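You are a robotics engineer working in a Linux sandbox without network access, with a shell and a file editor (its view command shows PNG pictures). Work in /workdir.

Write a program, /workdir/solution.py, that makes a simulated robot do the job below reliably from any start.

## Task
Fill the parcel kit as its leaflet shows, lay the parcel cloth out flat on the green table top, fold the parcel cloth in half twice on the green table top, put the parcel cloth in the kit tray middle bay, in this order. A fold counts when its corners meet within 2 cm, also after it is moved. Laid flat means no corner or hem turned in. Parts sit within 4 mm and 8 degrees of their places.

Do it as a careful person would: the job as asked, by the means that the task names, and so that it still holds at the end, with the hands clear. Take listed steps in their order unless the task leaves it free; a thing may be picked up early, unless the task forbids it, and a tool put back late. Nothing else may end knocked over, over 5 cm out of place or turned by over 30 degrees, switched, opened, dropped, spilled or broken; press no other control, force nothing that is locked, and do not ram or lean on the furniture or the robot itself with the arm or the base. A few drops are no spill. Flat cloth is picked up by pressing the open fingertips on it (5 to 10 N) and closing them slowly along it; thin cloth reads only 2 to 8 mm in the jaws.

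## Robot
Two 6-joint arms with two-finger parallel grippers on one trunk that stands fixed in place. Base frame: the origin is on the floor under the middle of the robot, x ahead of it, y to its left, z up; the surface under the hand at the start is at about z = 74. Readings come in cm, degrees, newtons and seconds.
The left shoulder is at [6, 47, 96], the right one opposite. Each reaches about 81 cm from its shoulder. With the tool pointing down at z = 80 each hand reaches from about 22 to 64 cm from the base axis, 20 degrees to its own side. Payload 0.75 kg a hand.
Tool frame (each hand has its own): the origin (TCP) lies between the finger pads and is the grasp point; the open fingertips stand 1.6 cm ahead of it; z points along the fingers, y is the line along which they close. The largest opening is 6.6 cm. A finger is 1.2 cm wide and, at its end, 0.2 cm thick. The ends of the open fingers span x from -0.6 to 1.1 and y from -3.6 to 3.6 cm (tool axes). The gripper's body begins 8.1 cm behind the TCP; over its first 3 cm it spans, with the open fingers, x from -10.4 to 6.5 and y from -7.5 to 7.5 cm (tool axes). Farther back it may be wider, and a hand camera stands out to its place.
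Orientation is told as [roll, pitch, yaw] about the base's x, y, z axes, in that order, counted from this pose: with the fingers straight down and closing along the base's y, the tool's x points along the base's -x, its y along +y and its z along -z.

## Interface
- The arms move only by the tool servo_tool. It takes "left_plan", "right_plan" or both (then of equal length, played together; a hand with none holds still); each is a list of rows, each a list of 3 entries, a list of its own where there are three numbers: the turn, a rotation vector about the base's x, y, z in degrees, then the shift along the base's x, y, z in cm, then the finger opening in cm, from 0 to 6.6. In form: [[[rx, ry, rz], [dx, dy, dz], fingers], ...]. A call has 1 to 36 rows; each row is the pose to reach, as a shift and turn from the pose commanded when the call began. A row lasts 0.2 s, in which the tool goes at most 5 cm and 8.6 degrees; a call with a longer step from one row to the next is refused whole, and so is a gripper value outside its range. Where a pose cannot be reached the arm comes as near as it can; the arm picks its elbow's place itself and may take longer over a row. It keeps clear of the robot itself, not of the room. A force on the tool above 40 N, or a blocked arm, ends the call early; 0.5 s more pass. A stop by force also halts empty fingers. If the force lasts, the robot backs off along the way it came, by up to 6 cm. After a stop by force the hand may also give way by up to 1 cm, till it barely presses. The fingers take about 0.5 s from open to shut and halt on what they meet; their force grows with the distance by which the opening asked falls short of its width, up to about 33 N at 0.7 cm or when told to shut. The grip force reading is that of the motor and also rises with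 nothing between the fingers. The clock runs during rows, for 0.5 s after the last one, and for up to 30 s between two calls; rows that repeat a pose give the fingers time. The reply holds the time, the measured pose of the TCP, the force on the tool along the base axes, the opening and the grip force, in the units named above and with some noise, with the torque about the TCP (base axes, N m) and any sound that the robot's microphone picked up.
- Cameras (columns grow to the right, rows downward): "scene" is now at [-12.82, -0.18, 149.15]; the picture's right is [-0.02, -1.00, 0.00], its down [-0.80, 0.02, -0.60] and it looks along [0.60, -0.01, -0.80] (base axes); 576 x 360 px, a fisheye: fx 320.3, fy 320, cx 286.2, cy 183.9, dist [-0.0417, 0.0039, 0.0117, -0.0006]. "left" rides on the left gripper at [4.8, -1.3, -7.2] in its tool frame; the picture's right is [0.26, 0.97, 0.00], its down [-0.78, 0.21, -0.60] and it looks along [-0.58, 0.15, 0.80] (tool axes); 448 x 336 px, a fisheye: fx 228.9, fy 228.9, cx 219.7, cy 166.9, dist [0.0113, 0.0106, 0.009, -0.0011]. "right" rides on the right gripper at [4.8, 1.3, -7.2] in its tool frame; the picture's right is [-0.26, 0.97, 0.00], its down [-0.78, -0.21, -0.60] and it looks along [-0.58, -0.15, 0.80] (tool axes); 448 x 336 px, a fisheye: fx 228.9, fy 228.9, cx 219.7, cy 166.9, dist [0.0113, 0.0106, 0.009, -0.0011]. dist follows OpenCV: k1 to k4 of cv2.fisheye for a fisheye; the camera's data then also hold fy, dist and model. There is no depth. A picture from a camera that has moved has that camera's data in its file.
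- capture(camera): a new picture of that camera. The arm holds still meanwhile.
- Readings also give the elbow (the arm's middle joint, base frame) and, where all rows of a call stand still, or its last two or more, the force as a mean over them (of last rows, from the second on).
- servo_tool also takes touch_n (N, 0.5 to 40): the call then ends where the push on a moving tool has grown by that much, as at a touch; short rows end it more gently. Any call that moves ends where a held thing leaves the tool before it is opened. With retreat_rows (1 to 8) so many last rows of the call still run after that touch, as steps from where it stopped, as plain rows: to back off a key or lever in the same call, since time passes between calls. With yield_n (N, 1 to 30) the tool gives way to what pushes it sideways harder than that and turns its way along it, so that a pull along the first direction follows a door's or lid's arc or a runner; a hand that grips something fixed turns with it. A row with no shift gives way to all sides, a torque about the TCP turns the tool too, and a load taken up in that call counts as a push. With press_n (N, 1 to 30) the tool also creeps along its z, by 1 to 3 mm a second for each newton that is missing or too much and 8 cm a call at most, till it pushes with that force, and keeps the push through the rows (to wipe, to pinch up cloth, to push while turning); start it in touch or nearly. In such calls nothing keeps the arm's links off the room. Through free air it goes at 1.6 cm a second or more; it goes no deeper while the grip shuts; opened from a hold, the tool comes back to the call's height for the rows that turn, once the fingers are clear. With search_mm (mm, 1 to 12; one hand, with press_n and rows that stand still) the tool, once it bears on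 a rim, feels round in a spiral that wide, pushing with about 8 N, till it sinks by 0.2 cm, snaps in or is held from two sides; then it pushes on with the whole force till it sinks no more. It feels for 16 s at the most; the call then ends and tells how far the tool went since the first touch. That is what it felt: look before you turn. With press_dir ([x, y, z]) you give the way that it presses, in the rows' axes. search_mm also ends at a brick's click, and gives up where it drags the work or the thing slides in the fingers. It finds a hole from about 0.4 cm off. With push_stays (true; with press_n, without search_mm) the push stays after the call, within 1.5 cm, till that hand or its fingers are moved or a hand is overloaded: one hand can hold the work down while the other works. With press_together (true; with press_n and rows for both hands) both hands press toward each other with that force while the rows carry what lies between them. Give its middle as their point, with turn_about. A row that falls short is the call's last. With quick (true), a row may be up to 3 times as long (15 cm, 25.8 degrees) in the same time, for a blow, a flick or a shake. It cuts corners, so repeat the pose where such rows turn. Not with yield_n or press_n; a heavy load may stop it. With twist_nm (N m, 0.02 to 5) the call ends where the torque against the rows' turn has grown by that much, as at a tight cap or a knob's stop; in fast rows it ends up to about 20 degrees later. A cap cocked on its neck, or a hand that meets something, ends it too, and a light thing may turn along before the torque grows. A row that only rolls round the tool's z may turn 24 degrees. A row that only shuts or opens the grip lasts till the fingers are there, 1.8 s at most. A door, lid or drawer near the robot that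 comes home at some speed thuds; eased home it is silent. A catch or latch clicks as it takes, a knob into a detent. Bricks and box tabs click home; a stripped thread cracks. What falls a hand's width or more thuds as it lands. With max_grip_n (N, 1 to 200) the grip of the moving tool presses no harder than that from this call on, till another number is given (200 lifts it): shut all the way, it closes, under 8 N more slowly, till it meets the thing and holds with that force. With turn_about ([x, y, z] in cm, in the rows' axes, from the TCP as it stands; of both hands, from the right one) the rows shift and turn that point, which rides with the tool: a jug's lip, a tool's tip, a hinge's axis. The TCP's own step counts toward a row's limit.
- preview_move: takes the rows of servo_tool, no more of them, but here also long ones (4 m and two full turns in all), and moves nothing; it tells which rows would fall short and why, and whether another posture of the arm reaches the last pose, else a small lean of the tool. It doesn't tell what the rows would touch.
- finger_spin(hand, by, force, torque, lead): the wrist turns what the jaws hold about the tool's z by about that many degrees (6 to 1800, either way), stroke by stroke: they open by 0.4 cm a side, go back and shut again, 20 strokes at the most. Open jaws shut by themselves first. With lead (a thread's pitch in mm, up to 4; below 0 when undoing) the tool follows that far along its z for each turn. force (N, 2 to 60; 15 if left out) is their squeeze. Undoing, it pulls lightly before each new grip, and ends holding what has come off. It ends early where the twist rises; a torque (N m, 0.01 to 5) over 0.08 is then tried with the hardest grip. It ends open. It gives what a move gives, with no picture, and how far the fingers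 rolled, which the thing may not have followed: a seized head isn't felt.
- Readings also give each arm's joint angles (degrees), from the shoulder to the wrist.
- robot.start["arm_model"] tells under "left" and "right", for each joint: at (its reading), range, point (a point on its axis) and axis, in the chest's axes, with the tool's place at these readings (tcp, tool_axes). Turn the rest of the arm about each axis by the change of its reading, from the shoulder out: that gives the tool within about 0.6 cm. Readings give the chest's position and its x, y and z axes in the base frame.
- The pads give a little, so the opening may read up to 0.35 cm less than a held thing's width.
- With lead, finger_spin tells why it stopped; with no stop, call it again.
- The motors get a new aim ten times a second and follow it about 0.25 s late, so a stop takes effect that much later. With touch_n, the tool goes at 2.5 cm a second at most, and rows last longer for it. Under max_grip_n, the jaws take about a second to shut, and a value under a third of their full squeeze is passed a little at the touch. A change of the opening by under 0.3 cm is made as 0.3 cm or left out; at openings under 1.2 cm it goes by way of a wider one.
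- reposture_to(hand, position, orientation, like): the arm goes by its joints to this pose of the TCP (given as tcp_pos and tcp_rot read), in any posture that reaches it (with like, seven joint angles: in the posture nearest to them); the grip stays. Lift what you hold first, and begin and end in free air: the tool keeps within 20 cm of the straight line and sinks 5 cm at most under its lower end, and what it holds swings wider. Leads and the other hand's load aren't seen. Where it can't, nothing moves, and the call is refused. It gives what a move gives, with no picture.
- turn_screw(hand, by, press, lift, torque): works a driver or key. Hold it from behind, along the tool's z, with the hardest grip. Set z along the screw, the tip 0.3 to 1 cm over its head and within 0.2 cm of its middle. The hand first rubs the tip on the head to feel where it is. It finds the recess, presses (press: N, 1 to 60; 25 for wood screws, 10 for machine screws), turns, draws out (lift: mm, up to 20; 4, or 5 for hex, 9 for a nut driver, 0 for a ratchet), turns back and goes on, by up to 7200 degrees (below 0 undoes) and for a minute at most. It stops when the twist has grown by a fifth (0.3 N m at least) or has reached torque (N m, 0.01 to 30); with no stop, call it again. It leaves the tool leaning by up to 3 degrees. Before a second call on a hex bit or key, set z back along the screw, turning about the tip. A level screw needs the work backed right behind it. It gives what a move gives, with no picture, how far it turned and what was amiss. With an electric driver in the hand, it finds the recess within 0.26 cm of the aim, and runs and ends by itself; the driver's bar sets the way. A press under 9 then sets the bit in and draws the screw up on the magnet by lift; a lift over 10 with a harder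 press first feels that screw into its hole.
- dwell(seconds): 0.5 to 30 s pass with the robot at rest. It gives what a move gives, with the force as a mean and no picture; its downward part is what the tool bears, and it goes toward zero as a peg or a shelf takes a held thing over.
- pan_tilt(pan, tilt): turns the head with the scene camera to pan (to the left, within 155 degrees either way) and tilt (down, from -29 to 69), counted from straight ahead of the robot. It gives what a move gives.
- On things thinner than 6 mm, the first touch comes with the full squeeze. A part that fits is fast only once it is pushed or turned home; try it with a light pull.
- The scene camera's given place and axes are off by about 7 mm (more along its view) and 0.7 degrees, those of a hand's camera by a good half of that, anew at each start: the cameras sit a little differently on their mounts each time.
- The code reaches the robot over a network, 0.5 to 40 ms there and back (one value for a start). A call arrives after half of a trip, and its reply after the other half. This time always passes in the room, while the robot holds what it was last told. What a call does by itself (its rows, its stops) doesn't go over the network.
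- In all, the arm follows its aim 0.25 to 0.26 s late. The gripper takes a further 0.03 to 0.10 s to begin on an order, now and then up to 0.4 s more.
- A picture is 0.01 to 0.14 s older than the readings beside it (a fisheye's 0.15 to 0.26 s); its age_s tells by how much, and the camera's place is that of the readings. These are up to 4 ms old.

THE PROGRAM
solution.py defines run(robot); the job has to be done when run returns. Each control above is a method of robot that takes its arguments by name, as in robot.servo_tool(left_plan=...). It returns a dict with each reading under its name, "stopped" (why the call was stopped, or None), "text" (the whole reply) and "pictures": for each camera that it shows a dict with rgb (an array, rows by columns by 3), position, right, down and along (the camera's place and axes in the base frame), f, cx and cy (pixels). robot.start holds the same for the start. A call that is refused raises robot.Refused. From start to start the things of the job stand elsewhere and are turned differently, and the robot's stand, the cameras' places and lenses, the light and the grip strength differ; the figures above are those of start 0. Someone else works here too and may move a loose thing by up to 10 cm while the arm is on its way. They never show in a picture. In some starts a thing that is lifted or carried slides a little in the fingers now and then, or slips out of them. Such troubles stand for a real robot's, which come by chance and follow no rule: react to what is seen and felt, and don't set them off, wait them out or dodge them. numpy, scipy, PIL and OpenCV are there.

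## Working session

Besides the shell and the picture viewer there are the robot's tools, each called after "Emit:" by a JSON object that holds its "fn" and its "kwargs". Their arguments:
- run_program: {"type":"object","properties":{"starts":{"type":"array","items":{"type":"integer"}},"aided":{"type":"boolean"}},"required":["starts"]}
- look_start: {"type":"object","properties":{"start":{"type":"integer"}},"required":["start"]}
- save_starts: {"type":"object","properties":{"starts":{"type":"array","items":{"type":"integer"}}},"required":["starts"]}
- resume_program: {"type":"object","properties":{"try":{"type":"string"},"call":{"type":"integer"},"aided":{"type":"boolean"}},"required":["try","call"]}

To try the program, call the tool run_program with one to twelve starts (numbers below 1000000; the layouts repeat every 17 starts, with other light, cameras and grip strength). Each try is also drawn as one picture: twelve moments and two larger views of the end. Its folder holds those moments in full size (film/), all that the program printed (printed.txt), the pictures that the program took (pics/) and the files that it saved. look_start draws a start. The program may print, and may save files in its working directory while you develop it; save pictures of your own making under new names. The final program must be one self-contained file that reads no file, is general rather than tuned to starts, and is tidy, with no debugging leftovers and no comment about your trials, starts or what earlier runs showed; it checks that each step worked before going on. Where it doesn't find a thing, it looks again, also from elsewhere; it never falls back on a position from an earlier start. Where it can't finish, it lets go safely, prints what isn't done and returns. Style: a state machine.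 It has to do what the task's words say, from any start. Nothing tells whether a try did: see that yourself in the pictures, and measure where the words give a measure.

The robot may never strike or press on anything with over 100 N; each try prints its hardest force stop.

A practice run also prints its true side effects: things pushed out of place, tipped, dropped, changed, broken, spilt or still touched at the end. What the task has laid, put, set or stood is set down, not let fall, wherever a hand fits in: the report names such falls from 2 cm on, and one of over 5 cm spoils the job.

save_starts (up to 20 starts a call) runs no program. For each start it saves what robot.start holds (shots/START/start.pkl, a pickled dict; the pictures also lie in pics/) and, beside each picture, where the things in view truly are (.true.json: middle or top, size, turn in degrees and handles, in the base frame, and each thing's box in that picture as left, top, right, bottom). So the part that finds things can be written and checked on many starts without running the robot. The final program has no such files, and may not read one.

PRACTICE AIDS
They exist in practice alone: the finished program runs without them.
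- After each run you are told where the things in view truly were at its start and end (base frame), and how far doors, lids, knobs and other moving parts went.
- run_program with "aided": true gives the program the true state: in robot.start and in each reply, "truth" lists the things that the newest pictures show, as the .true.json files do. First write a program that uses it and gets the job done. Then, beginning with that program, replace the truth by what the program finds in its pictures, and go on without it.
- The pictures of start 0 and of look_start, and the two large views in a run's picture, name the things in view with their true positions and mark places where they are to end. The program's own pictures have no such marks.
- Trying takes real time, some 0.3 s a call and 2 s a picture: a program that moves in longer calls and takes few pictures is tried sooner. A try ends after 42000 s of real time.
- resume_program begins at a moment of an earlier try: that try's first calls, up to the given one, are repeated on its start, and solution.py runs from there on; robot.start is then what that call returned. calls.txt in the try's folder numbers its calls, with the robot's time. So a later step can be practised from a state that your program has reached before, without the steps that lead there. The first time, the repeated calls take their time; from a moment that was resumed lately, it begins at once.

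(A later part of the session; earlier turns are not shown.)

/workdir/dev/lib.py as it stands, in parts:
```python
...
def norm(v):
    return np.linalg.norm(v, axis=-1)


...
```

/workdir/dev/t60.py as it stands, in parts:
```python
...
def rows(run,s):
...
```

Emit:
{"fn": "run_program", "kwargs": {"starts": [123,124,125,126,127,128,129,130,131,132,133,134], "aided": true}}

```text
start 123: the program ran to its end; ended at 1024 s after 515 calls; force stops 0; side effects: none; picture: runs/029_start123/film.png
truly, at the start (base frame, cm): black foam block middle [34.6, 28.5, 76.0], turned -29.0 degrees; pink foam block middle [44.1, 10.7, 76.0], turned 91.0 degrees; thread reel middle [36.7, -10.2, 77.1], turned -113.0 degrees; gum bottle middle [24.9, -26.0, 77.9], turned -90.0 degrees; gum bottle middle [37.6, -17.0, 77.9], turned 96.0 degrees; thread reel middle [46.1, -0.2, 77.1], turned 143.0 degrees; candle middle [31.5, 3.2, 78.2], turned -71.0 degrees; wax stick middle [28.0, -5.2, 74.8], turned -84.0 degrees; parcel seal middle [44.0, -33.3, 78.2], turned 18.0 degrees; wax stick middle [30.2, -17.0, 74.8], turned -86.0 degrees; candle middle [36.1, -27.7, 78.2], turned -84.0 degrees; parcel cloth middle [53.4, -18.7, 75.8], its own corners [[43.5, -16.7, 74.1], [53.2, -10.1, 74.1], [69.5, -18.0, 74.1], [50.0, -32.6, 74.2]], 32% lying open; green table top top [52.0, -20.0, 74.0], turned -90.0 degrees; kit tray middle bay top [39.0, -53.0, 74.4], turned -90.0 degrees; kit tray middle [39.0, -53.0, 75.5], turned -90.0 degrees; parcel kit leaflet middle [68.7, 14.4, 87.3], turned -92.0 degrees
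truly, at the end (base frame, cm): black foam block middle [38.7, -40.7, 76.4], turned 90.0 degrees; pink foam block middle [38.7, -65.6, 76.4], turned 90.0 degrees; thread reel middle [47.8, -40.7, 77.5], turned -159.0 degrees; gum bottle middle [41.6, -40.7, 78.3], turned -104.0 degrees; gum bottle middle [35.7, -40.8, 78.3], turned 67.0 degrees; thread reel middle [29.7, -40.6, 77.5], turned 99.0 degrees; candle middle [48.1, -65.7, 78.6], turned -161.0 degrees; wax stick middle [43.5, -65.7, 78.9], turned 0.0 degrees; parcel seal middle [38.6, -65.6, 78.6], turned -27.0 degrees; wax stick middle [34.0, -65.7, 78.9], turned -180.0 degrees; candle middle [29.4, -65.6, 78.6], turned -158.0 degrees; parcel cloth middle [44.4, -50.6, 75.4], its own corners [[51.1, -44.6, 74.8], [51.1, -45.2, 74.6], [50.9, -44.6, 75.9], [51.1, -44.7, 76.6]], 20% lying open; green table top top [52.0, -20.0, 74.0], turned -90.0 degrees; kit tray middle bay top [38.7, -53.1, 74.4], turned -90.0 degrees; kit tray middle [38.7, -53.1, 75.5], turned -90.0 degrees; foam corner middle [13.6, 77.0, 75.8], turned -90.0 degrees
the cloth is not flat yet: it measures 24.0 by 21.0 cm
the cloth is not flat yet: it measures 28.4 by 38.8 cm
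the cloth is not flat yet: it measures 26.3 by 40.0 cm
the cloth is not flat yet: it measures 28.2 by 38.6 cm
the cloth is not flat yet: it measures 28.1 by 39.2 cm

start 124: the program ran to its end; ended at 1125 s after 592 calls; force stops 0; side effects: none; picture: runs/029_start124/film.png
truly, at the start (base frame, cm): black foam block middle [33.0, 23.9, 76.0], turned -80.0 degrees; pink foam block middle [32.8, 12.7, 76.0], turned -84.0 degrees; thread reel middle [30.7, 2.5, 77.1], turned 83.0 degrees; gum bottle middle [22.6, -16.5, 77.9], turned -58.0 degrees; gum bottle middle [24.3, -25.6, 77.9], turned 27.0 degrees; thread reel middle [37.9, 34.9, 77.1], turned 47.0 degrees; candle middle [27.1, -5.0, 78.2], turned -80.0 degrees; wax stick middle [20.2, -2.3, 74.8], turned -81.0 degrees; parcel seal middle [38.4, -29.4, 78.2], turned 10.0 degrees; wax stick middle [32.7, -18.0, 74.8], turned -103.0 degrees; candle middle [28.3, -17.1, 78.2], turned -99.0 degrees; parcel cloth middle [46.9, -6.4, 76.0], its own corners [[37.2, -3.4, 74.1], [48.6, 1.3, 75.8], [61.5, -9.3, 74.1], [43.2, -18.3, 74.1]], 27% lying open; green table top top [47.0, -15.0, 74.0], turned -90.0 degrees; kit tray middle bay top [34.0, -48.0, 74.4], turned -90.0 degrees; parcel kit leaflet middle [59.1, 18.5, 87.3], turned -94.0 degrees; kit tray middle [34.0, -48.0, 75.5], turned -90.0 degrees
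truly, at the end (base frame, cm): black foam block middle [34.3, -33.1, 76.4], turned 91.0 degrees; pink foam block middle [34.4, -58.3, 76.4], turned 91.0 degrees; thread reel middle [43.2, -33.1, 77.5], turned 39.0 degrees; gum bottle middle [31.2, -33.2, 78.3], turned -82.0 degrees; gum bottle middle [37.2, -33.1, 78.3], turned 47.0 degrees; thread reel middle [25.2, -33.3, 77.5], turned -41.0 degrees; candle middle [25.0, -58.4, 78.6], turned 176.0 degrees; wax stick middle [29.7, -58.3, 78.9], turned 1.0 degrees; parcel seal middle [34.4, -58.2, 78.6], turned -63.0 degrees; wax stick middle [39.1, -58.2, 78.9], turned 91.0 degrees; candle middle [43.8, -58.1, 78.6], turned -173.0 degrees; parcel cloth middle [37.5, -42.7, 75.2], its own corners [[46.6, -37.3, 74.7], [46.6, -37.3, 74.5], [45.5, -37.4, 78.1], [46.6, -37.6, 77.0]], 22% lying open; green table top top [47.0, -15.0, 74.0], turned -90.0 degrees; kit tray middle bay top [34.3, -45.7, 74.4], turned -89.0 degrees; kit tray middle [34.3, -45.7, 75.5], turned -89.0 degrees; folded orange t-shirt middle [30.1, 84.2, 77.5], turned -89.0 degrees
the cloth is not flat yet: it measures 25.8 by 18.2 cm
the cloth is not flat yet: it measures 27.5 by 37.8 cm
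the cloth is not flat yet: it measures 28.2 by 38.4 cm
the cloth is not flat yet: a side is not straight
pull: a move was stopped: the arm fell short
the cloth is not flat yet: a side is not straight
the cloth is not flat yet: a side is not straight
the cloth is not flat yet: it measures 27.2 by 41.5 cm
fold: no free way for the right arm

start 125: the program ran to its end; ended at 1111 s after 547 calls; force stops 0; side effects: none; picture: runs/029_start125/film.png
truly, at the start (base frame, cm): black foam block middle [35.0, 28.9, 76.0], turned -90.0 degrees; pink foam block middle [36.2, 20.6, 76.0], turned -90.0 degrees; thread reel middle [30.2, 9.5, 77.1], turned 5.0 degrees; gum bottle middle [37.3, -2.6, 77.9], turned -96.0 degrees; gum bottle middle [34.2, -12.4, 77.9], turned -114.0 degrees; thread reel middle [43.5, 13.3, 77.1], turned 149.0 degrees; candle middle [40.0, 5.7, 78.2], turned -70.0 degrees; wax stick middle [26.4, -4.1, 74.8], turned -55.0 degrees; parcel seal middle [25.0, -13.8, 78.2], turned -7.0 degrees; wax stick middle [32.9, -0.4, 74.8], turned -92.0 degrees; candle middle [41.2, -16.3, 78.2], turned -77.0 degrees; parcel cloth middle [49.4, -9.0, 75.7], its own corners [[41.0, -3.5, 74.1], [54.0, -3.9, 74.2], [65.0, -10.4, 74.1], [43.3, -20.0, 74.1]], 30% lying open; green table top top [52.0, -10.0, 74.0], turned -90.0 degrees; kit tray middle bay top [39.0, -43.0, 74.4], turned -90.0 degrees; kit tray middle [39.0, -43.0, 75.5], turned -90.0 degrees; parcel kit leaflet middle [71.0, 25.0, 87.3], turned -91.0 degrees
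truly, at the end (base frame, cm): black foam block middle [38.4, -30.5, 76.4], turned 90.0 degrees; pink foam block middle [38.4, -55.6, 76.4], turned 90.0 degrees; thread reel middle [47.4, -30.5, 77.5], turned -39.0 degrees; gum bottle middle [35.3, -30.5, 78.3], turned -125.0 degrees; gum bottle middle [41.4, -30.5, 78.3], turned -159.0 degrees; thread reel middle [29.5, -30.5, 77.5], turned 70.0 degrees; candle middle [28.9, -55.7, 78.6], turned -115.0 degrees; wax stick middle [43.0, -55.7, 78.9], turned 90.0 degrees; parcel seal middle [38.3, -55.6, 78.6], turned -82.0 degrees; wax stick middle [33.6, -55.6, 78.9], turned 180.0 degrees; candle middle [47.9, -55.6, 78.6], turned -136.0 degrees; parcel cloth middle [41.1, -40.9, 75.1], its own corners [[49.3, -33.6, 74.9], [49.7, -33.6, 74.6], [49.1, -33.6, 75.7], [50.8, -33.6, 75.7]], 23% lying open; green table top top [52.0, -10.0, 74.0], turned -90.0 degrees; kit tray middle bay top [38.5, -43.0, 74.4], turned -90.0 degrees; kit tray middle [38.5, -43.0, 75.5], turned -90.0 degrees; foam corner middle [13.6, 87.0, 75.8], turned -90.0 degrees
take: the fingers shut to 0.0 cm, not on the thread reel
the cloth is not flat yet: it measures 26.2 by 19.0 cm
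the cloth is not flat yet: it measures 28.0 by 37.4 cm
the cloth is not flat yet: it measures 26.8 by 40.7 cm
the cloth is not flat yet: it measures 28.6 by 39.1 cm
the cloth is not flat yet: it measures 28.1 by 39.5 cm
the cloth is not flat yet: it measures 28.8 by 40.5 cm

start 126: the program ran to its end; ended at 1061 s after 544 calls; force stops 0; side effects: none; picture: runs/029_start126/film.png
truly, at the start (base frame, cm): black foam block middle [29.1, 43.4, 76.0], turned -23.0 degrees; pink foam block middle [34.2, 25.1, 76.0], turned -90.0 degrees; thread reel middle [40.8, 12.4, 77.1], turned 98.0 degrees; gum bottle middle [24.6, -5.7, 77.9], turned -103.0 degrees; gum bottle middle [32.5, 9.8, 77.9], turned 120.0 degrees; thread reel middle [59.7, 11.7, 77.1], turned 127.0 degrees; candle middle [33.5, 19.4, 78.2], turned -105.0 degrees; wax stick middle [33.8, -7.0, 74.8], turned -110.0 degrees; parcel seal middle [28.1, -11.7, 78.2], turned -44.0 degrees; wax stick middle [26.3, 6.8, 74.8], turned -66.0 degrees; candle middle [37.6, -15.5, 78.2], turned -77.0 degrees; parcel cloth middle [48.6, -4.1, 75.6], its own corners [[37.7, 1.0, 74.1], [50.1, 1.9, 74.4], [61.8, -9.3, 74.1], [43.9, -18.6, 74.1]], 32% lying open; green table top top [47.0, -5.0, 74.0], turned -90.0 degrees; kit tray middle bay top [34.0, -38.0, 74.4], turned -90.0 degrees; kit tray middle [34.0, -38.0, 75.5], turned -90.0 degrees
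truly, at the end (base frame, cm): black foam block middle [33.6, -25.7, 76.4], turned 89.0 degrees; pink foam block middle [33.2, -50.5, 76.4], turned 89.0 degrees; thread reel middle [42.6, -25.7, 77.5], turned 37.0 degrees; gum bottle middle [36.6, -25.8, 78.3], turned -104.0 degrees; gum bottle middle [30.6, -25.7, 78.3], turned 75.0 degrees; thread reel middle [24.6, -25.6, 77.5], turned 3.0 degrees; candle middle [23.8, -50.2, 78.6], turned 177.0 degrees; wax stick middle [37.8, -50.6, 78.9], turned 179.0 degrees; parcel seal middle [33.1, -50.5, 78.6], turned -105.0 degrees; wax stick middle [28.4, -50.4, 78.9], turned 179.0 degrees; candle middle [42.6, -50.5, 78.6], turned -122.0 degrees; parcel cloth middle [35.6, -36.3, 75.0], its own corners [[43.9, -28.8, 75.1], [43.8, -29.3, 74.5], [45.6, -29.5, 76.0], [45.0, -30.8, 77.3]], 26% lying open; green table top top [47.0, -5.0, 74.0], turned -90.0 degrees; kit tray middle bay top [33.4, -38.1, 74.4], turned -91.0 degrees; kit tray middle [33.4, -38.1, 75.5], turned -91.0 degrees
take: a move was stopped: stopped in row 5 (left hand): the held thing left the tool; the commanded pose is now the measured one
the cloth is not flat yet: it measures 27.0 by 21.0 cm
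the cloth is not flat yet: it measures 27.7 by 36.0 cm
the cloth is not flat yet: it measures 28.1 by 39.4 cm
the cloth is not flat yet: it measures 28.7 by 39.1 cm
the cloth is not flat yet: it measures 28.1 by 39.8 cm

start 127: the program ran to its end; ended at 1184 s after 631 calls; force stops 0; side effects: none; picture: runs/029_start127/film.png
truly, at the start (base frame, cm): black foam block middle [35.0, 38.0, 76.0], turned 32.0 degrees; pink foam block middle [38.5, 21.0, 76.0], turned -90.0 degrees; thread reel middle [27.2, 12.9, 77.1], turned 141.0 degrees; gum bottle middle [38.2, -13.3, 77.9], turned 168.0 degrees; gum bottle middle [37.3, -5.2, 77.9], turned 167.0 degrees; thread reel middle [35.9, 1.5, 77.1], turned 98.0 degrees; candle middle [45.5, 5.7, 78.2], turned -79.0 degrees; wax stick middle [30.3, -12.7, 74.8], turned -109.0 degrees; parcel seal middle [55.1, -20.5, 78.2], turned -175.0 degrees; wax stick middle [29.9, 2.7, 74.8], turned -86.0 degrees; candle middle [40.1, -20.9, 78.2], turned -104.0 degrees; parcel cloth middle [52.0, -4.3, 75.8], its own corners [[41.2, 0.7, 74.1], [51.9, 5.8, 74.3], [65.0, -7.2, 74.1], [47.4, -17.0, 74.1]], 34% lying open; green table top top [52.0, -10.0, 74.0], turned -90.0 degrees; kit tray middle bay top [39.0, -43.0, 74.4], turned -90.0 degrees; kit tray middle [39.0, -43.0, 75.5], turned -90.0 degrees; parcel kit leaflet middle [64.7, 27.3, 87.3], turned -96.0 degrees
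truly, at the end (base frame, cm): black foam block middle [38.4, -30.5, 76.4], turned 90.0 degrees; pink foam block middle [38.4, -55.3, 76.4], turned 90.0 degrees; thread reel middle [47.4, -30.5, 77.5], turned 96.0 degrees; gum bottle middle [35.3, -30.4, 78.3], turned 122.0 degrees; gum bottle middle [41.3, -30.4, 78.3], turned 137.0 degrees; thread reel middle [29.4, -30.5, 77.5], turned 67.0 degrees; candle middle [29.0, -55.2, 78.6], turned -109.0 degrees; wax stick middle [43.0, -55.2, 78.9], turned 90.0 degrees; parcel seal middle [38.4, -55.3, 78.6], turned -131.0 degrees; wax stick middle [33.7, -55.3, 78.9], turned 3.0 degrees; candle middle [47.8, -55.4, 78.6], turned -150.0 degrees; parcel cloth middle [42.8, -41.5, 75.1], its own corners [[50.9, -36.7, 74.5], [50.4, -37.0, 74.6], [49.3, -33.5, 77.7], [50.9, -36.7, 77.7]], 23% lying open; green table top top [52.0, -10.0, 74.0], turned -90.0 degrees; kit tray middle bay top [38.4, -42.9, 74.4], turned -90.0 degrees; kit tray middle [38.4, -42.9, 75.5], turned -90.0 degrees; foam corner middle [13.6, 87.0, 75.8], turned -90.0 degrees
the cloth is not flat yet: it measures 25.9 by 22.6 cm
the cloth is not flat yet: it measures 27.4 by 38.7 cm
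the cloth is not flat yet: it measures 26.3 by 38.8 cm
the cloth is not flat yet: a side is not straight
the cloth is not flat yet: a side is not straight
the cloth is not flat yet: it measures 29.4 by 40.9 cm
the cloth is not flat yet: it measures 28.5 by 39.9 cm
the cloth is not flat yet: a side is not straight
the cloth is not flat yet: it measures 30.7 by 41.6 cm

start 128: the program ran to its end; ended at 1192 s after 555 calls; force stops 0; side effects: none; picture: runs/029_start128/film.png
truly, at the start (base frame, cm): black foam block middle [39.8, 39.0, 76.0], turned -128.0 degrees; pink foam block middle [40.4, 19.7, 76.0], turned -96.0 degrees; thread reel middle [48.9, 9.9, 77.1], turned 78.0 degrees; gum bottle middle [37.4, -6.2, 77.9], turned 77.0 degrees; gum bottle middle [50.2, -22.4, 77.9], turned 64.0 degrees; thread reel middle [41.6, 9.4, 77.1], turned 179.0 degrees; candle middle [25.7, 10.6, 78.2], turned -56.0 degrees; wax stick middle [25.2, -4.3, 74.8], turned -90.0 degrees; parcel seal middle [40.7, -17.1, 78.2], turned -89.0 degrees; wax stick middle [32.6, 2.6, 74.8], turned -96.0 degrees; candle middle [41.1, -24.7, 78.2], turned -102.0 degrees; parcel cloth middle [48.9, -4.5, 75.9], its own corners [[39.8, -1.4, 74.1], [52.1, 0.6, 74.1], [63.4, -6.4, 74.1], [46.3, -16.3, 74.1]], 28% lying open; green table top top [52.0, -10.0, 74.0], turned -90.0 degrees; kit tray middle bay top [39.0, -43.0, 74.4], turned -90.0 degrees; kit tray middle [39.0, -43.0, 75.5], turned -90.0 degrees; parcel kit leaflet middle [66.9, 23.3, 87.3], turned -86.0 degrees
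truly, at the end (base frame, cm): black foam block middle [38.7, -30.8, 76.4], turned -90.0 degrees; pink foam block middle [38.6, -55.7, 76.4], turned 90.0 degrees; thread reel middle [47.8, -30.8, 77.5], turned 49.0 degrees; gum bottle middle [41.6, -30.8, 78.3], turned 47.0 degrees; gum bottle middle [35.7, -30.7, 78.3], turned 19.0 degrees; thread reel middle [29.7, -30.7, 77.5], turned -165.0 degrees; candle middle [29.2, -55.6, 78.6], turned -145.0 degrees; wax stick middle [43.3, -55.6, 78.9], turned -178.0 degrees; parcel seal middle [38.6, -55.8, 78.6], turned -150.0 degrees; wax stick middle [33.9, -55.6, 78.9], turned 180.0 degrees; candle middle [48.0, -55.7, 78.6], turned -147.0 degrees; parcel cloth middle [39.0, 9.8, 74.1], its own corners [[24.2, 29.1, 74.7], [50.6, 28.2, 74.2], [53.5, -9.8, 74.1], [24.2, -11.0, 74.1]], 95% lying open; green table top top [52.0, -10.0, 74.0], turned -90.0 degrees; kit tray middle bay top [38.7, -43.3, 74.4], turned -90.0 degrees; parcel kit leaflet middle [66.9, 23.3, 87.3], turned -86.0 degrees; kit tray middle [38.7, -43.3, 75.5], turned -90.0 degrees
the cloth is not flat yet: it measures 25.8 by 17.8 cm
the cloth is not flat yet: it measures 28.0 by 37.6 cm
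the cloth is not flat yet: it measures 26.9 by 40.7 cm
the cloth is not flat yet: it measures 28.4 by 39.6 cm
the cloth is not flat yet: it measures 28.1 by 40.3 cm
the cloth is not flat yet: it measures 29.0 by 40.2 cm
the cloth is not flat yet: it measures 28.4 by 40.5 cm
the cloth is not flat yet: a corner is turned in
the cloth is not flat yet: it measures 28.5 by 40.1 cm
the cloth is not flat yet: a corner is turned in
the cloth is not flat yet: a corner is turned in
the cloth is not flat yet: a corner is turned in
the cloth is not flat yet: a corner is turned in

start 129: the program ran to its end; ended at 1167 s after 623 calls; force stops 0; side effects: none; picture: runs/029_start129/film.png
truly, at the start (base frame, cm): black foam block middle [36.9, 42.2, 76.0], turned -90.0 degrees; pink foam block middle [40.4, 28.0, 76.0], turned -75.0 degrees; thread reel middle [33.0, 11.0, 77.1], turned -89.0 degrees; gum bottle middle [22.5, -8.9, 77.9], turned -84.0 degrees; gum bottle middle [34.9, -7.2, 77.9], turned -25.0 degrees; thread reel middle [39.2, 11.1, 77.1], turned -3.0 degrees; candle middle [28.4, 18.7, 78.2], turned -121.0 degrees; wax stick middle [20.1, 1.2, 74.8], turned -77.0 degrees; parcel seal middle [37.1, -13.6, 78.2], turned -10.0 degrees; wax stick middle [26.3, 2.9, 74.8], turned -93.0 degrees; candle middle [30.5, -17.2, 78.2], turned -72.0 degrees; parcel cloth middle [46.1, -1.8, 75.7], its own corners [[36.4, 4.2, 74.1], [49.3, 4.1, 74.1], [62.0, -5.9, 74.1], [39.8, -15.1, 74.1]], 34% lying open; green table top top [47.0, -5.0, 74.0], turned -90.0 degrees; kit tray middle bay top [34.0, -38.0, 74.4], turned -90.0 degrees; kit tray middle [34.0, -38.0, 75.5], turned -90.0 degrees; parcel kit leaflet middle [64.6, 28.2,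 87.3], turned -89.0 degrees
truly, at the end (base frame, cm): black foam block middle [33.3, -25.5, 76.4], turned 89.0 degrees; pink foam block middle [32.8, -50.4, 76.4], turned -92.0 degrees; thread reel middle [24.3, -25.3, 77.5], turned -136.0 degrees; gum bottle middle [30.3, -25.4, 78.3], turned -113.0 degrees; gum bottle middle [36.3, -25.6, 78.3], turned -11.0 degrees; thread reel middle [42.4, -25.7, 77.5], turned 10.0 degrees; candle middle [42.1, -50.7, 78.6], turned -153.0 degrees; wax stick middle [28.1, -50.3, 78.9], turned -1.0 degrees; parcel seal middle [32.9, -50.4, 78.6], turned -72.0 degrees; wax stick middle [37.4, -50.5, 78.9], turned 179.0 degrees; candle middle [23.4, -50.2, 78.6], turned 135.0 degrees; parcel cloth middle [37.0, -35.6, 75.0], its own corners [[45.7, -29.0, 75.0], [45.7, -29.7, 74.5], [44.4, -28.7, 77.4], [44.9, -29.1, 78.1]], 22% lying open; green table top top [47.0, -5.0, 74.0], turned -90.0 degrees; kit tray middle bay top [33.1, -37.8, 74.4], turned -91.0 degrees; kit tray middle [33.1, -37.8, 75.5], turned -91.0 degrees
seat: the black foam block is not seen in its place
seat: the candle does not go in
take: the fingers shut to 0.0 cm, not on the wax stick
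the cloth is not flat yet: it measures 24.0 by 23.6 cm
the cloth is not flat yet: it measures 27.3 by 37.3 cm
the cloth is not flat yet: it measures 26.3 by 41.5 cm
the cloth is not flat yet: it measures 27.6 by 39.3 cm
the cloth is not flat yet: it measures 27.1 by 41.7 cm
the cloth is not flat yet: a side is not straight

start 130: the program ran to its end; ended at 1019 s after 498 calls; force stops 0; side effects: none; picture: runs/029_start130/film.png
truly, at the start (base frame, cm): black foam block middle [33.5, 30.0, 76.0], turned -90.0 degrees; pink foam block middle [36.2, 21.1, 76.0], turned 98.0 degrees; thread reel middle [32.5, 5.2, 77.1], turned -93.0 degrees; gum bottle middle [29.4, -13.0, 77.9], turned -72.0 degrees; gum bottle middle [45.1, 9.7, 77.9], turned -1.0 degrees; thread reel middle [24.0, 37.1, 77.1], turned -99.0 degrees; candle middle [27.5, 9.8, 78.2], turned -103.0 degrees; wax stick middle [21.8, 3.1, 74.8], turned -106.0 degrees; parcel seal middle [41.5, -20.5, 78.2], turned -51.0 degrees; wax stick middle [27.5, -4.1, 74.8], turned -104.0 degrees; candle middle [37.5, -10.3, 78.2], turned -121.0 degrees; parcel cloth middle [46.1, -7.1, 75.7], its own corners [[36.6, -1.2, 74.1], [50.0, -3.1, 74.1], [62.5, -6.7, 74.1], [42.9, -20.1, 74.1]], 31% lying open; kit tray middle bay top [34.0, -43.0, 74.4], turned -90.0 degrees; kit tray middle [34.0, -43.0, 75.5], turned -90.0 degrees; parcel kit leaflet middle [62.6, 28.1, 87.3], turned -96.0 degrees
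truly, at the end (base frame, cm): black foam block middle [33.5, -30.6, 76.4], turned 90.0 degrees; pink foam block middle [33.6, -55.4, 76.4], turned -90.0 degrees; thread reel middle [42.6, -30.6, 77.5], turned -138.0 degrees; gum bottle middle [36.5, -30.7, 78.3], turned -102.0 degrees; gum bottle middle [30.5, -30.6, 78.3], turned -45.0 degrees; thread reel middle [24.7, -30.6, 77.5], turned 170.0 degrees; candle middle [24.3, -55.4, 78.6], turned -134.0 degrees; wax stick middle [28.9, -55.3, 78.9], turned 1.0 degrees; parcel seal middle [33.5, -55.4, 78.6], turned -112.0 degrees; wax stick middle [38.3, -55.5, 78.9], turned -180.0 degrees; candle middle [43.1, -55.4, 78.6], turned 179.0 degrees; parcel cloth middle [34.4, 7.2, 74.6], its own corners [[49.0, 20.3, 74.9], [47.8, -5.7, 74.1], [21.5, -6.2, 75.1], [21.8, 23.0, 74.1]], 63% lying open; green table top top [47.0, -10.0, 74.0], turned -90.0 degrees; kit tray middle bay top [33.6, -43.0, 74.4], turned -90.0 degrees; parcel kit leaflet middle [62.6, 28.1, 87.3], turned -96.0 degrees; kit tray middle [33.6, -43.0, 75.5], turned -90.0 degrees
take: a move was stopped: stopped in row 6 (right hand): the held thing left the tool; the commanded pose is now the measured one
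the cloth is not flat yet: it measures 26.3 by 18.7 cm
the cloth is not flat yet: it measures 27.7 by 38.1 cm
the cloth is not flat yet: it measures 26.2 by 40.1 cm
the cloth is not flat yet: it measures 28.1 by 39.1 cm
the cloth is not flat yet: it measures 27.0 by 39.3 cm
the cloth is not flat yet: it measures 28.9 by 39.4 cm
the cloth is not flat yet: it measures 28.1 by 39.1 cm
the cloth is not flat yet: it measures 31.4 by 29.4 cm
the cloth is not flat yet: it measures 26.9 by 30.1 cm

start 131: the program ran to its end; ended at 1188 s after 573 calls; force stops 0; side effects: none; picture: runs/029_start131/film.png
truly, at the start (base frame, cm): black foam block middle [45.0, 39.2, 76.0], turned -116.0 degrees; pink foam block middle [42.1, 23.9, 76.0], turned 91.0 degrees; thread reel middle [30.2, 8.1, 77.1], turned 162.0 degrees; gum bottle middle [25.1, -11.0, 77.9], turned -71.0 degrees; gum bottle middle [31.2, 15.9, 77.9], turned 106.0 degrees; thread reel middle [48.7, 12.5, 77.1], turned -43.0 degrees; candle middle [40.6, 12.1, 78.2], turned -106.0 degrees; wax stick middle [37.6, 1.9, 74.8], turned -92.0 degrees; parcel seal middle [50.5, -19.6, 78.2], turned -143.0 degrees; wax stick middle [33.3, -5.6, 74.8], turned -87.0 degrees; candle middle [38.4, -19.1, 78.2], turned -88.0 degrees; parcel cloth middle [54.6, -5.9, 75.7], its own corners [[46.3, 1.2, 74.1], [58.4, -0.5, 74.1], [68.8, -11.8, 74.1], [47.3, -19.0, 74.1]], 33% lying open; green table top top [52.0, -10.0, 74.0], turned -90.0 degrees; kit tray middle bay top [39.0, -43.0, 74.4], turned -90.0 degrees; kit tray middle [39.0, -43.0, 75.5], turned -90.0 degrees
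truly, at the end (base frame, cm): black foam block middle [37.9, -30.5, 76.4], turned 91.0 degrees; pink foam block middle [38.3, -55.5, 76.4], turned -89.0 degrees; thread reel middle [46.9, -30.3, 77.5], turned 117.0 degrees; gum bottle middle [41.0, -30.4, 78.3], turned -115.0 degrees; gum bottle middle [34.9, -30.6, 78.3], turned 16.0 degrees; thread reel middle [28.8, -30.8, 77.5], turned -102.0 degrees; candle middle [28.8, -55.6, 78.6], turned -120.0 degrees; wax stick middle [33.7, -55.6, 78.9], turned 2.0 degrees; parcel seal middle [38.3, -55.5, 78.6], turned -113.0 degrees; wax stick middle [43.0, -55.5, 78.9], turned -180.0 degrees; candle middle [47.7, -55.3, 78.6], turned -132.0 degrees; parcel cloth middle [39.5, 9.2, 74.1], its own corners [[25.0, 29.5, 75.0], [52.4, 27.3, 74.1], [54.1, -11.2, 74.1], [24.4, -11.4, 74.1]], 98% lying open; green table top top [52.0, -10.0, 74.0], turned -90.0 degrees; kit tray middle bay top [38.2, -43.0, 74.4], turned -89.0 degrees; parcel kit leaflet middle [69.0, 31.0, 87.3], turned -91.0 degrees; kit tray middle [38.2, -43.0, 75.5], turned -89.0 degrees
take: a move was stopped: stopped in row 6 (right hand): the held thing left the tool; the commanded pose is now the measured one
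take: the parcel seal is not where it was
the cloth is not flat yet: it measures 23.2 by 24.3 cm
the cloth is not flat yet: it measures 27.4 by 38.5 cm
the cloth is not flat yet: it measures 28.3 by 39.4 cm
the cloth is not flat yet: it measures 28.6 by 39.4 cm
the cloth is not flat yet: it measures 28.3 by 40.0 cm
the cloth is not flat yet: a corner is turned in
the cloth is not flat yet: a corner is turned in
the cloth is not flat yet: a corner is turned in
the cloth is not flat yet: a corner is turned in

start 132: the program ran to its end; ended at 967 s after 487 calls; force stops 0; side effects: none; picture: runs/029_start132/film.png
truly, at the start (base frame, cm): black foam block middle [35.4, 33.7, 76.0], turned -70.0 degrees; pink foam block middle [34.2, 15.3, 76.0], turned -90.0 degrees; thread reel middle [23.3, 3.2, 77.1], turned -104.0 degrees; gum bottle middle [21.6, -17.8, 77.9], turned -96.0 degrees; gum bottle middle [31.2, -15.9, 77.9], turned -68.0 degrees; thread reel middle [40.5, 2.3, 77.1], turned 10.0 degrees; candle middle [27.2, 9.4, 78.2], turned -64.0 degrees; wax stick middle [24.2, -9.3, 74.8], turned -98.0 degrees; parcel seal middle [47.1, -26.3, 78.2], turned -16.0 degrees; wax stick middle [28.6, -3.6, 74.8], turned -95.0 degrees; candle middle [30.4, -28.2, 78.2], turned -122.0 degrees; parcel cloth middle [49.3, -12.6, 75.8], its own corners [[40.0, -7.4, 74.1], [52.5, -7.8, 74.1], [62.2, -18.0, 74.1], [47.2, -25.0, 74.1]], 32% lying open; green table top top [47.0, -15.0, 74.0], turned -90.0 degrees; kit tray middle bay top [34.0, -48.0, 74.4], turned -90.0 degrees; kit tray middle [34.0, -48.0, 75.5], turned -90.0 degrees; parcel kit leaflet middle [62.7, 26.8, 87.3], turned -91.0 degrees
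truly, at the end (base frame, cm): black foam block middle [33.8, -35.7, 76.4], turned 89.0 degrees; pink foam block middle [33.5, -60.6, 76.4], turned 89.0 degrees; thread reel middle [42.9, -35.8, 77.5], turned -164.0 degrees; gum bottle middle [36.7, -35.8, 78.3], turned -126.0 degrees; gum bottle middle [30.8, -35.7, 78.3], turned -83.0 degrees; thread reel middle [24.7, -35.6, 77.5], turned -34.0 degrees; candle middle [24.2, -60.4, 78.6], turned 144.0 degrees; wax stick middle [38.3, -60.7, 78.9], turned -180.0 degrees; parcel seal middle [33.4, -60.6, 78.6], turned -78.0 degrees; wax stick middle [28.8, -60.5, 78.9], turned 180.0 degrees; candle middle [43.0, -60.7, 78.6], turned 179.0 degrees; parcel cloth middle [36.3, -46.2, 74.9], its own corners [[45.8, -39.1, 74.9], [46.2, -41.2, 74.5], [44.6, -38.9, 75.3], [46.2, -39.3, 75.4]], 25% lying open; green table top top [47.0, -15.0, 74.0], turned -90.0 degrees; kit tray middle bay top [33.7, -48.1, 74.4], turned -91.0 degrees; kit tray middle [33.7, -48.1, 75.5], turned -91.0 degrees; folded orange t-shirt middle [30.1, 84.2, 77.5], turned -89.0 degrees
the cloth is not flat yet: it measures 18.0 by 26.4 cm
the cloth is not flat yet: it measures 26.9 by 38.5 cm
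the cloth is not flat yet: it measures 27.0 by 37.3 cm
the cloth is not flat yet: it measures 28.3 by 39.5 cm
the cloth is not flat yet: it measures 28.4 by 38.8 cm

start 133: the program ran to its end; ended at 933 s after 473 calls; force stops 0; side effects: none; picture: runs/029_start133/film.png
truly, at the start (base frame, cm): black foam block middle [33.9, 39.2, 76.0], turned -18.0 degrees; pink foam block middle [40.1, 20.0, 76.0], turned -93.0 degrees; thread reel middle [35.8, 2.8, 77.1], turned 96.0 degrees; gum bottle middle [40.6, -11.8, 77.9], turned 53.0 degrees; gum bottle middle [50.0, -21.5, 77.9], turned 114.0 degrees; thread reel middle [50.4, 6.5, 77.1], turned 137.0 degrees; candle middle [30.1, 11.3, 78.2], turned -57.0 degrees; wax stick middle [29.9, -12.8, 74.8], turned -119.0 degrees; parcel seal middle [26.5, -23.3, 78.2], turned -70.0 degrees; wax stick middle [30.3, -1.2, 74.8], turned -88.0 degrees; candle middle [37.7, -18.4, 78.2], turned -79.0 degrees; parcel cloth middle [45.9, -5.6, 75.7], its own corners [[37.1, -0.6, 74.1], [49.9, 1.9, 75.1], [62.4, -4.8, 74.1], [40.7, -17.6, 74.4]], 31% lying open; green table top top [52.0, -10.0, 74.0], turned -90.0 degrees; kit tray middle bay top [39.0, -43.0, 74.4], turned -90.0 degrees; kit tray middle [39.0, -43.0, 75.5], turned -90.0 degrees; parcel kit leaflet middle [67.7, 24.4, 87.3], turned -91.0 degrees
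truly, at the end (base frame, cm): black foam block middle [38.5, -30.9, 76.4], turned 89.0 degrees; pink foam block middle [38.3, -55.8, 76.4], turned 90.0 degrees; thread reel middle [47.5, -31.1, 77.5], turned 51.0 degrees; gum bottle middle [41.4, -31.0, 78.3], turned 23.0 degrees; gum bottle middle [35.5, -30.9, 78.3], turned 114.0 degrees; thread reel middle [29.4, -30.8, 77.5], turned -178.0 degrees; candle middle [29.0, -55.8, 78.6], turned -161.0 degrees; wax stick middle [43.1, -55.8, 78.9], turned 91.0 degrees; parcel seal middle [38.3, -55.7, 78.6], turned -149.0 degrees; wax stick middle [33.7, -55.7, 78.9], turned 91.0 degrees; candle middle [47.8, -55.9, 78.6], turned -142.0 degrees; parcel cloth middle [41.7, -41.1, 74.9], its own corners [[50.9, -34.1, 74.8], [51.0, -34.4, 74.5], [50.8, -34.1, 76.4], [51.0, -34.3, 76.4]], 25% lying open; green table top top [52.0, -10.0, 74.0], turned -90.0 degrees; kit tray middle bay top [38.5, -43.3, 74.4], turned -91.0 degrees; kit tray middle [38.5, -43.3, 75.5], turned -91.0 degrees; foam corner middle [13.6, 87.0, 75.8], turned -90.0 degrees
the cloth is not flat yet: it measures 24.3 by 19.5 cm
the cloth is not flat yet: it measures 27.5 by 34.2 cm
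the cloth is not flat yet: it measures 26.5 by 40.0 cm
the cloth is not flat yet: it measures 28.5 by 40.5 cm

start 134: the program ran to its end; ended at 607 s after 313 calls; force stops 0; side effects: none; picture: runs/029_start134/film.png
truly, at the start (base frame, cm): black foam block middle [33.5, 23.7, 76.0], turned -89.0 degrees; pink foam block middle [33.8, 16.5, 76.0], turned -91.0 degrees; thread reel middle [43.5, 37.5, 77.1], turned -130.0 degrees; gum bottle middle [21.9, 7.8, 77.9], turned -46.0 degrees; gum bottle middle [38.7, -25.7, 77.9], turned 80.0 degrees; thread reel middle [44.3, 1.6, 77.1], turned -8.0 degrees; candle middle [23.2, 2.6, 78.2], turned -62.0 degrees; wax stick middle [20.0, -5.3, 74.8], turned -95.0 degrees; parcel seal middle [45.1, -27.8, 78.2], turned 179.0 degrees; wax stick middle [29.5, -16.0, 74.8], turned -128.0 degrees; candle middle [39.1, -19.0, 78.2], turned -69.0 degrees; parcel cloth middle [43.3, -11.6, 75.9], its own corners [[33.7, -7.9, 74.1], [47.0, -3.4, 74.3], [58.7, -14.0, 74.1], [45.5, -15.8, 75.9]], 26% lying open; green table top top [47.0, -15.0, 74.0], turned -90.0 degrees; kit tray middle bay top [34.0, -48.0, 74.4], turned -90.0 degrees; kit tray middle [34.0, -48.0, 75.5], turned -90.0 degrees; parcel kit leaflet middle [66.9, 27.0, 87.3], turned -90.0 degrees
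truly, at the end (base frame, cm): black foam block middle [33.7, -35.6, 76.4], turned 90.0 degrees; pink foam block middle [33.6, -60.5, 76.4], turned 90.0 degrees; thread reel middle [24.6, -35.7, 77.5], turned 155.0 degrees; gum bottle middle [30.7, -35.7, 78.3], turned -91.0 degrees; gum bottle middle [36.6, -35.6, 78.3], turned 110.0 degrees; thread reel middle [42.7, -35.6, 77.5], turned -38.0 degrees; candle middle [24.3, -60.4, 78.6], turned -167.0 degrees; wax stick middle [19.5, -5.1, 74.8], turned -152.0 degrees; parcel seal middle [45.1, -27.8, 78.2], turned 179.0 degrees; wax stick middle [38.3, -60.5, 78.9], turned 5.0 degrees; candle middle [43.1, -60.5, 78.6], turned -129.0 degrees; parcel cloth middle [43.3, -11.6, 75.9], its own corners [[33.7, -7.9, 74.1], [47.0, -3.4, 74.3], [58.7, -14.0, 74.1], [45.5, -15.8, 75.9]], 26% lying open; green table top top [47.0, -15.0, 74.0], turned -90.0 degrees; kit tray middle bay top [33.6, -48.1, 74.4], turned -90.0 degrees; kit tray middle [33.6, -48.1, 75.5], turned -90.0 degrees; folded orange t-shirt middle [30.1, 84.2, 77.5], turned -89.0 degrees
take: the fingers shut to 0.0 cm, not on the wax stick
take: the wax stick is not where it was
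take: the wax stick is not where it was
take: the wax stick is not where it was
take: the wax stick is not where it was
take: the wax stick is not where it was
take: the wax stick is not where it was
Not done: the wax stick is not in its place; the parcel seal is not in its place; the cloth is not laid flat; its first fold is not made; its second fold is not made; it is not in the middle bay
```

```bash
cd /workdir; cd dev; python3 - <<'E'
import sys,numpy as np
from t60 import rows
np.set_printoptions(suppress=True,linewidth=200,precision=1,sign=' ')
for s in (123,124,125,126,127,129,132,133):
    R=rows('029',s); print('==',s); k0=max(i for i,r in enumerate(R) if r[0]=='f-taken')-1; R=R[k0:]
    for i,(name,n,C) in enumerate(R):
        if name=='lift': print('    ',C); continue
        last=i==len(R)-1 or R[i+1][0]!=name
        if name=='f-released': print('  fold1 c1-c0',C[1]-C[0],'c2-c3',C[2]-C[3])
        elif name in('wiped','b-wiped') and last or name in('s-before','s-opened','b-jogged'):
            far=np.linalg.norm(C[:,None]-C,axis=-1); H=np.linalg.norm(C[:,None,:2]-C[:,:2],axis=-1)
            print('  %-8s %.1f/%.1f'%(name,H.max(),far.max()),*['%s'%(C[k]-np.r_[C[1,:2],0]) for k in (1,0,3,2)])
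E
```

```text
== 123
     0 ((left 4.50 0.21) (right 4.50 0.27))
  fold1 c1-c0 [ 0.3  0.3 -0.7] c2-c3 [ 0.6  0.4 -0.3]
     0 ((left 4.40 0.41) (right 4.40 0.43))
  wiped    3.0/3.1 [ 0.   0.   0.1] [-0.3 -0.2  0.2] [ 0.4  2.7  0.9] [ 0.3  1.1  0.3]
  s-before 2.8/2.9 [ 0.   0.   0.1] [-0.2  0.3  0.2] [ 2.5 -0.5  0.8] [ 0.9 -0.3  0.3]
     0 ((right 5.00 0.90))
  s-opened 1.9/2.4 [ 0.   0.   0.5] [-0.1  0.2  0.6] [ 1.  -0.3  2.4] [-0.9  0.   0.9]
  b-wiped  0.4/1.8 [ 0.   0.   0.5] [-0.2  0.3  0.6] [ 0.  -0.1  2.3] [-0.2  0.1  0.9]
  b-jogged 0.7/2.0 [ 0.   0.   0.6] [ 0.   0.7  0.8] [ 0.   0.4  2.6] [-0.1  0.6  1.9]
  b-jogged 0.7/2.1 [ 0.   0.   0.6] [-0.1  0.6  0.8] [-0.1  0.5  2.6] [-0.3  0.6  1.9]
== 124
     0 ((left 4.50 0.20) (right 4.50 0.22))
  fold1 c1-c0 [ 1.  -0.4  0.1] c2-c3 [ 0.9 -0.1  0. ]
     0 ((left 4.40 0.42) (right 4.40 0.28))
  wiped    1.9/2.2 [ 0.   0.   0.1] [-1.   0.1  0.3] [-1.1  1.5  1.3] [ 0.4  0.5  1.7]
  s-before 1.9/2.2 [ 0.   0.   0.1] [ 0.2  1.   0.3] [ 1.6  1.   1.3] [ 0.6 -0.3  1.7]
     0 ((right 5.00 0.76))
  s-opened 2.4/3.0 [ 0.   0.   1.2] [ 0.6  0.1  1.7] [ 0.6 -0.3  2.9] [-1.7 -0.7  3.4]
  b-jogged 0.9/3.8 [ 0.   0.   0.5] [ 0.   0.   0.6] [ 0.  -0.3  3. ] [-0.9 -0.2  4.2]
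  b-jogged 1.1/3.8 [ 0.   0.   0.5] [ 0.   0.   0.7] [ 0.  -0.3  3. ] [-1.1 -0.1  4.1]
== 125
     0 ((left 4.50 0.21) (right 4.50 0.23))
  fold1 c1-c0 [ 0.7 -0.2 -0.2] c2-c3 [ 1.2  0.   0. ]
     0 ((left 4.40 0.42) (right 4.40 0.23))
  wiped    1.5/1.7 [ 0.   0.   0.3] [-0.7  0.2  0.5] [-0.2  1.3  1.4] [ 0.6  0.   1.4]
  s-before 1.4/1.7 [ 0.   0.   0.3] [ 0.   0.7  0.5] [ 1.2  0.1  1.3] [ 0.  -0.7  1.4]
     0 ((right 5.00 0.36))
  s-opened 1.6/1.6 [ 0.   0.   0.8] [-0.3  0.4  0.8] [ 0.7  0.1  1.8] [-0.9 -0.2  1.9]
  b-wiped  1.7/1.7 [ 0.   0.   0.6] [-0.2  0.3  0.6] [ 1.   0.2  1.7] [-0.7 -0.1  1.8]
  b-jogged 1.7/1.8 [ 0.  0.  1.] [-0.4  0.2  1. ] [ 1.1  0.   2. ] [-0.6 -0.1  1.8]
  b-jogged 1.7/1.7 [ 0.   0.   0.6] [-0.4  0.   0.9] [ 1.1  0.   1.7] [-0.6  0.   1.7]
== 126
     0 ((left 4.50 0.21) (right 4.50 0.23))
  fold1 c1-c0 [ 1.1  0.1 -0.4] c2-c3 [ 1.   0.1  0. ]
     0 ((left 4.40 0.42) (right 4.40 0.23))
  wiped    5.6/5.7 [ 0.   0.   0.1] [-1.2 -0.3  0.5] [ 0.7  5.   1.2] [ 1.3  3.8  1.5]
  s-before 5.7/5.7 [ 0.   0.   0.1] [-0.3  1.1  0.5] [ 4.9 -1.2  1.2] [ 3.7 -1.5  1.5]
     0 ((right 5.00 0.76))
  s-opened 3.2/3.8 [ 0.   0.   0.5] [ 0.1  0.7  0.9] [ 2.2 -1.7  3. ] [ 1.2 -0.1  2.1]
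  b-jogged 2.9/3.7 [ 0.   0.   0.5] [ 0.1  0.7  0.8] [ 1.9 -1.6  3. ] [ 2.1 -0.2  1.5]
  b-jogged 2.3/3.4 [ 0.   0.   0.5] [ 0.1  0.5  1.1] [ 1.2 -1.5  3.3] [ 1.8 -0.2  2. ]
== 127
     0 ((left 4.50 0.24) (right 4.50 0.24))
  fold1 c1-c0 [ 0.7 -0.2 -0.4] c2-c3 [ 0.7 -0.1 -0.4]
     0 ((left 4.40 0.70) (right 4.40 0.22))
  wiped    1.7/2.0 [ 0.   0.   0.1] [-0.7  0.4  0.4] [-0.8  1.5  1.1] [-0.4  0.1  1.7]
  s-before 1.6/1.9 [ 0.   0.   0.1] [ 0.4  0.6  0.4] [ 1.5  0.6  1.1] [ 0.1  0.3  1.7]
     0 ((right 5.00 0.76))
  s-opened 4.2/4.3 [ 0.   0.   0.7] [ 0.2  0.4  1. ] [ 0.2  0.2  2.2] [-2.9  3.   1.1]
  b-wiped  3.9/4.0 [ 0.   0.   0.6] [ 0.3  0.4  0.9] [ 0.3  0.3  2.1] [-2.6  2.9  1.1]
  b-jogged 3.4/5.2 [ 0.   0.   0.5] [ 0.3  0.3  0.9] [ 0.3 -0.4  3.8] [-1.7  2.4  4.8]
  b-jogged 3.6/4.8 [ 0.   0.   0.6] [ 0.5  0.3  0.5] [ 0.5  0.3  3.7] [-1.   3.5  3.7]
== 129
     0 ((left 4.50 0.21) (right 4.50 0.22))
  fold1 c1-c0 [ 0.6  0.1 -0.4] c2-c3 [ 0.7  0.  -0.1]
     0 ((left 4.40 0.50) (right 4.40 0.97))
  wiped    1.1/1.6 [ 0.   0.   0.1] [-0.6  0.   0.3] [-0.9  0.3  1. ] [-0.5 -0.7  1.5]
  s-before 0.9/1.6 [ 0.   0.   0.1] [-0.2  0.6  0.3] [ 0.1  0.9  1. ] [-0.7  0.4  1.5]
     0 ((right 5.00 0.99))
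  s-opened 1.9/2.3 [ 0.   0.   0.5] [-0.1  0.5  0.9] [-0.2  0.6  1.5] [-1.7  0.9  1.7]
  b-wiped  2.0/2.3 [ 0.   0.   0.5] [-0.1  0.5  0.9] [-0.1  0.6  1.5] [-1.7  1.   1.7]
  b-jogged 2.1/3.9 [ 0.   0.   0.5] [ 0.   0.8  1.1] [-0.6  0.4  4.3] [-1.4  1.5  3.4]
  b-jogged 1.6/3.7 [ 0.   0.   0.5] [ 0.   0.7  1. ] [-0.8  0.6  4.1] [-1.3  1.   3.4]
== 132
     0 ((left 4.50 0.22) (right 4.50 0.22))
  fold1 c1-c0 [ 1.   1.  -0.4] c2-c3 [ 0.5  0.6 -0.7]
     0 ((left 4.40 0.42) (right 4.40 0.44))
  wiped    1.7/1.8 [ 0.   0.   0.1] [-1.  -0.9  0.2] [-0.4  0.7  0.7] [-0.7 -0.7  0.8]
  s-before 1.8/1.8 [ 0.   0.   0.1] [-0.9  0.9  0.2] [ 0.8  0.4  0.7] [-0.7  0.6  0.8]
     0 ((right 5.00 0.40))
  s-opened 3.5/3.5 [ 0.   0.   0.5] [-1.6  1.1  0.8] [-1.2  0.9  1.3] [-3.1  1.6  1. ]
  b-wiped  3.4/3.4 [ 0.   0.   0.5] [-1.7  1.2  0.8] [-1.3  0.9  1.3] [-3.   1.5  1. ]
  b-jogged 2.1/2.3 [ 0.   0.   0.5] [-0.7  1.   1.7] [-0.2  0.8  2.2] [-1.6  1.4  1.3]
  b-jogged 2.8/2.9 [ 0.   0.   0.5] [-0.4  2.1  0.9] [ 0.   1.9  1.4] [-1.6  2.3  1.3]
== 133
     0 ((left 4.50 0.22) (right 4.50 0.26))
  fold1 c1-c0 [ 0.7  0.1 -0.3] c2-c3 [ 0.7 -0.1  0. ]
     0 ((left 4.40 0.51) (right 4.40 0.22))
  wiped    1.5/1.6 [ 0.   0.   0.1] [-0.6 -0.1  0.3] [-0.2  1.3  1. ] [ 0.4  0.4  1.5]
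  s-before 1.5/1.7 [ 0.   0.   0.1] [-0.1  0.7  0.3] [ 1.3  0.3  1. ] [ 0.4 -0.2  1.6]
     0 ((right 5.00 0.80))
  s-opened 2.1/2.3 [ 0.   0.   0.5] [ 0.   0.4  0.7] [ 0.5 -0.1  1.5] [-1.6  0.2  2.2]
  b-jogged 0.7/2.7 [ 0.   0.   0.5] [ 0.   0.4  1.2] [ 0.  -0.3  2.8] [ 0.  -0.1  3.2]
  b-jogged 0.4/1.9 [ 0.   0.   0.5] [-0.1  0.3  0.8] [ 0.   0.1  2.4] [-0.2  0.3  2.4]
```

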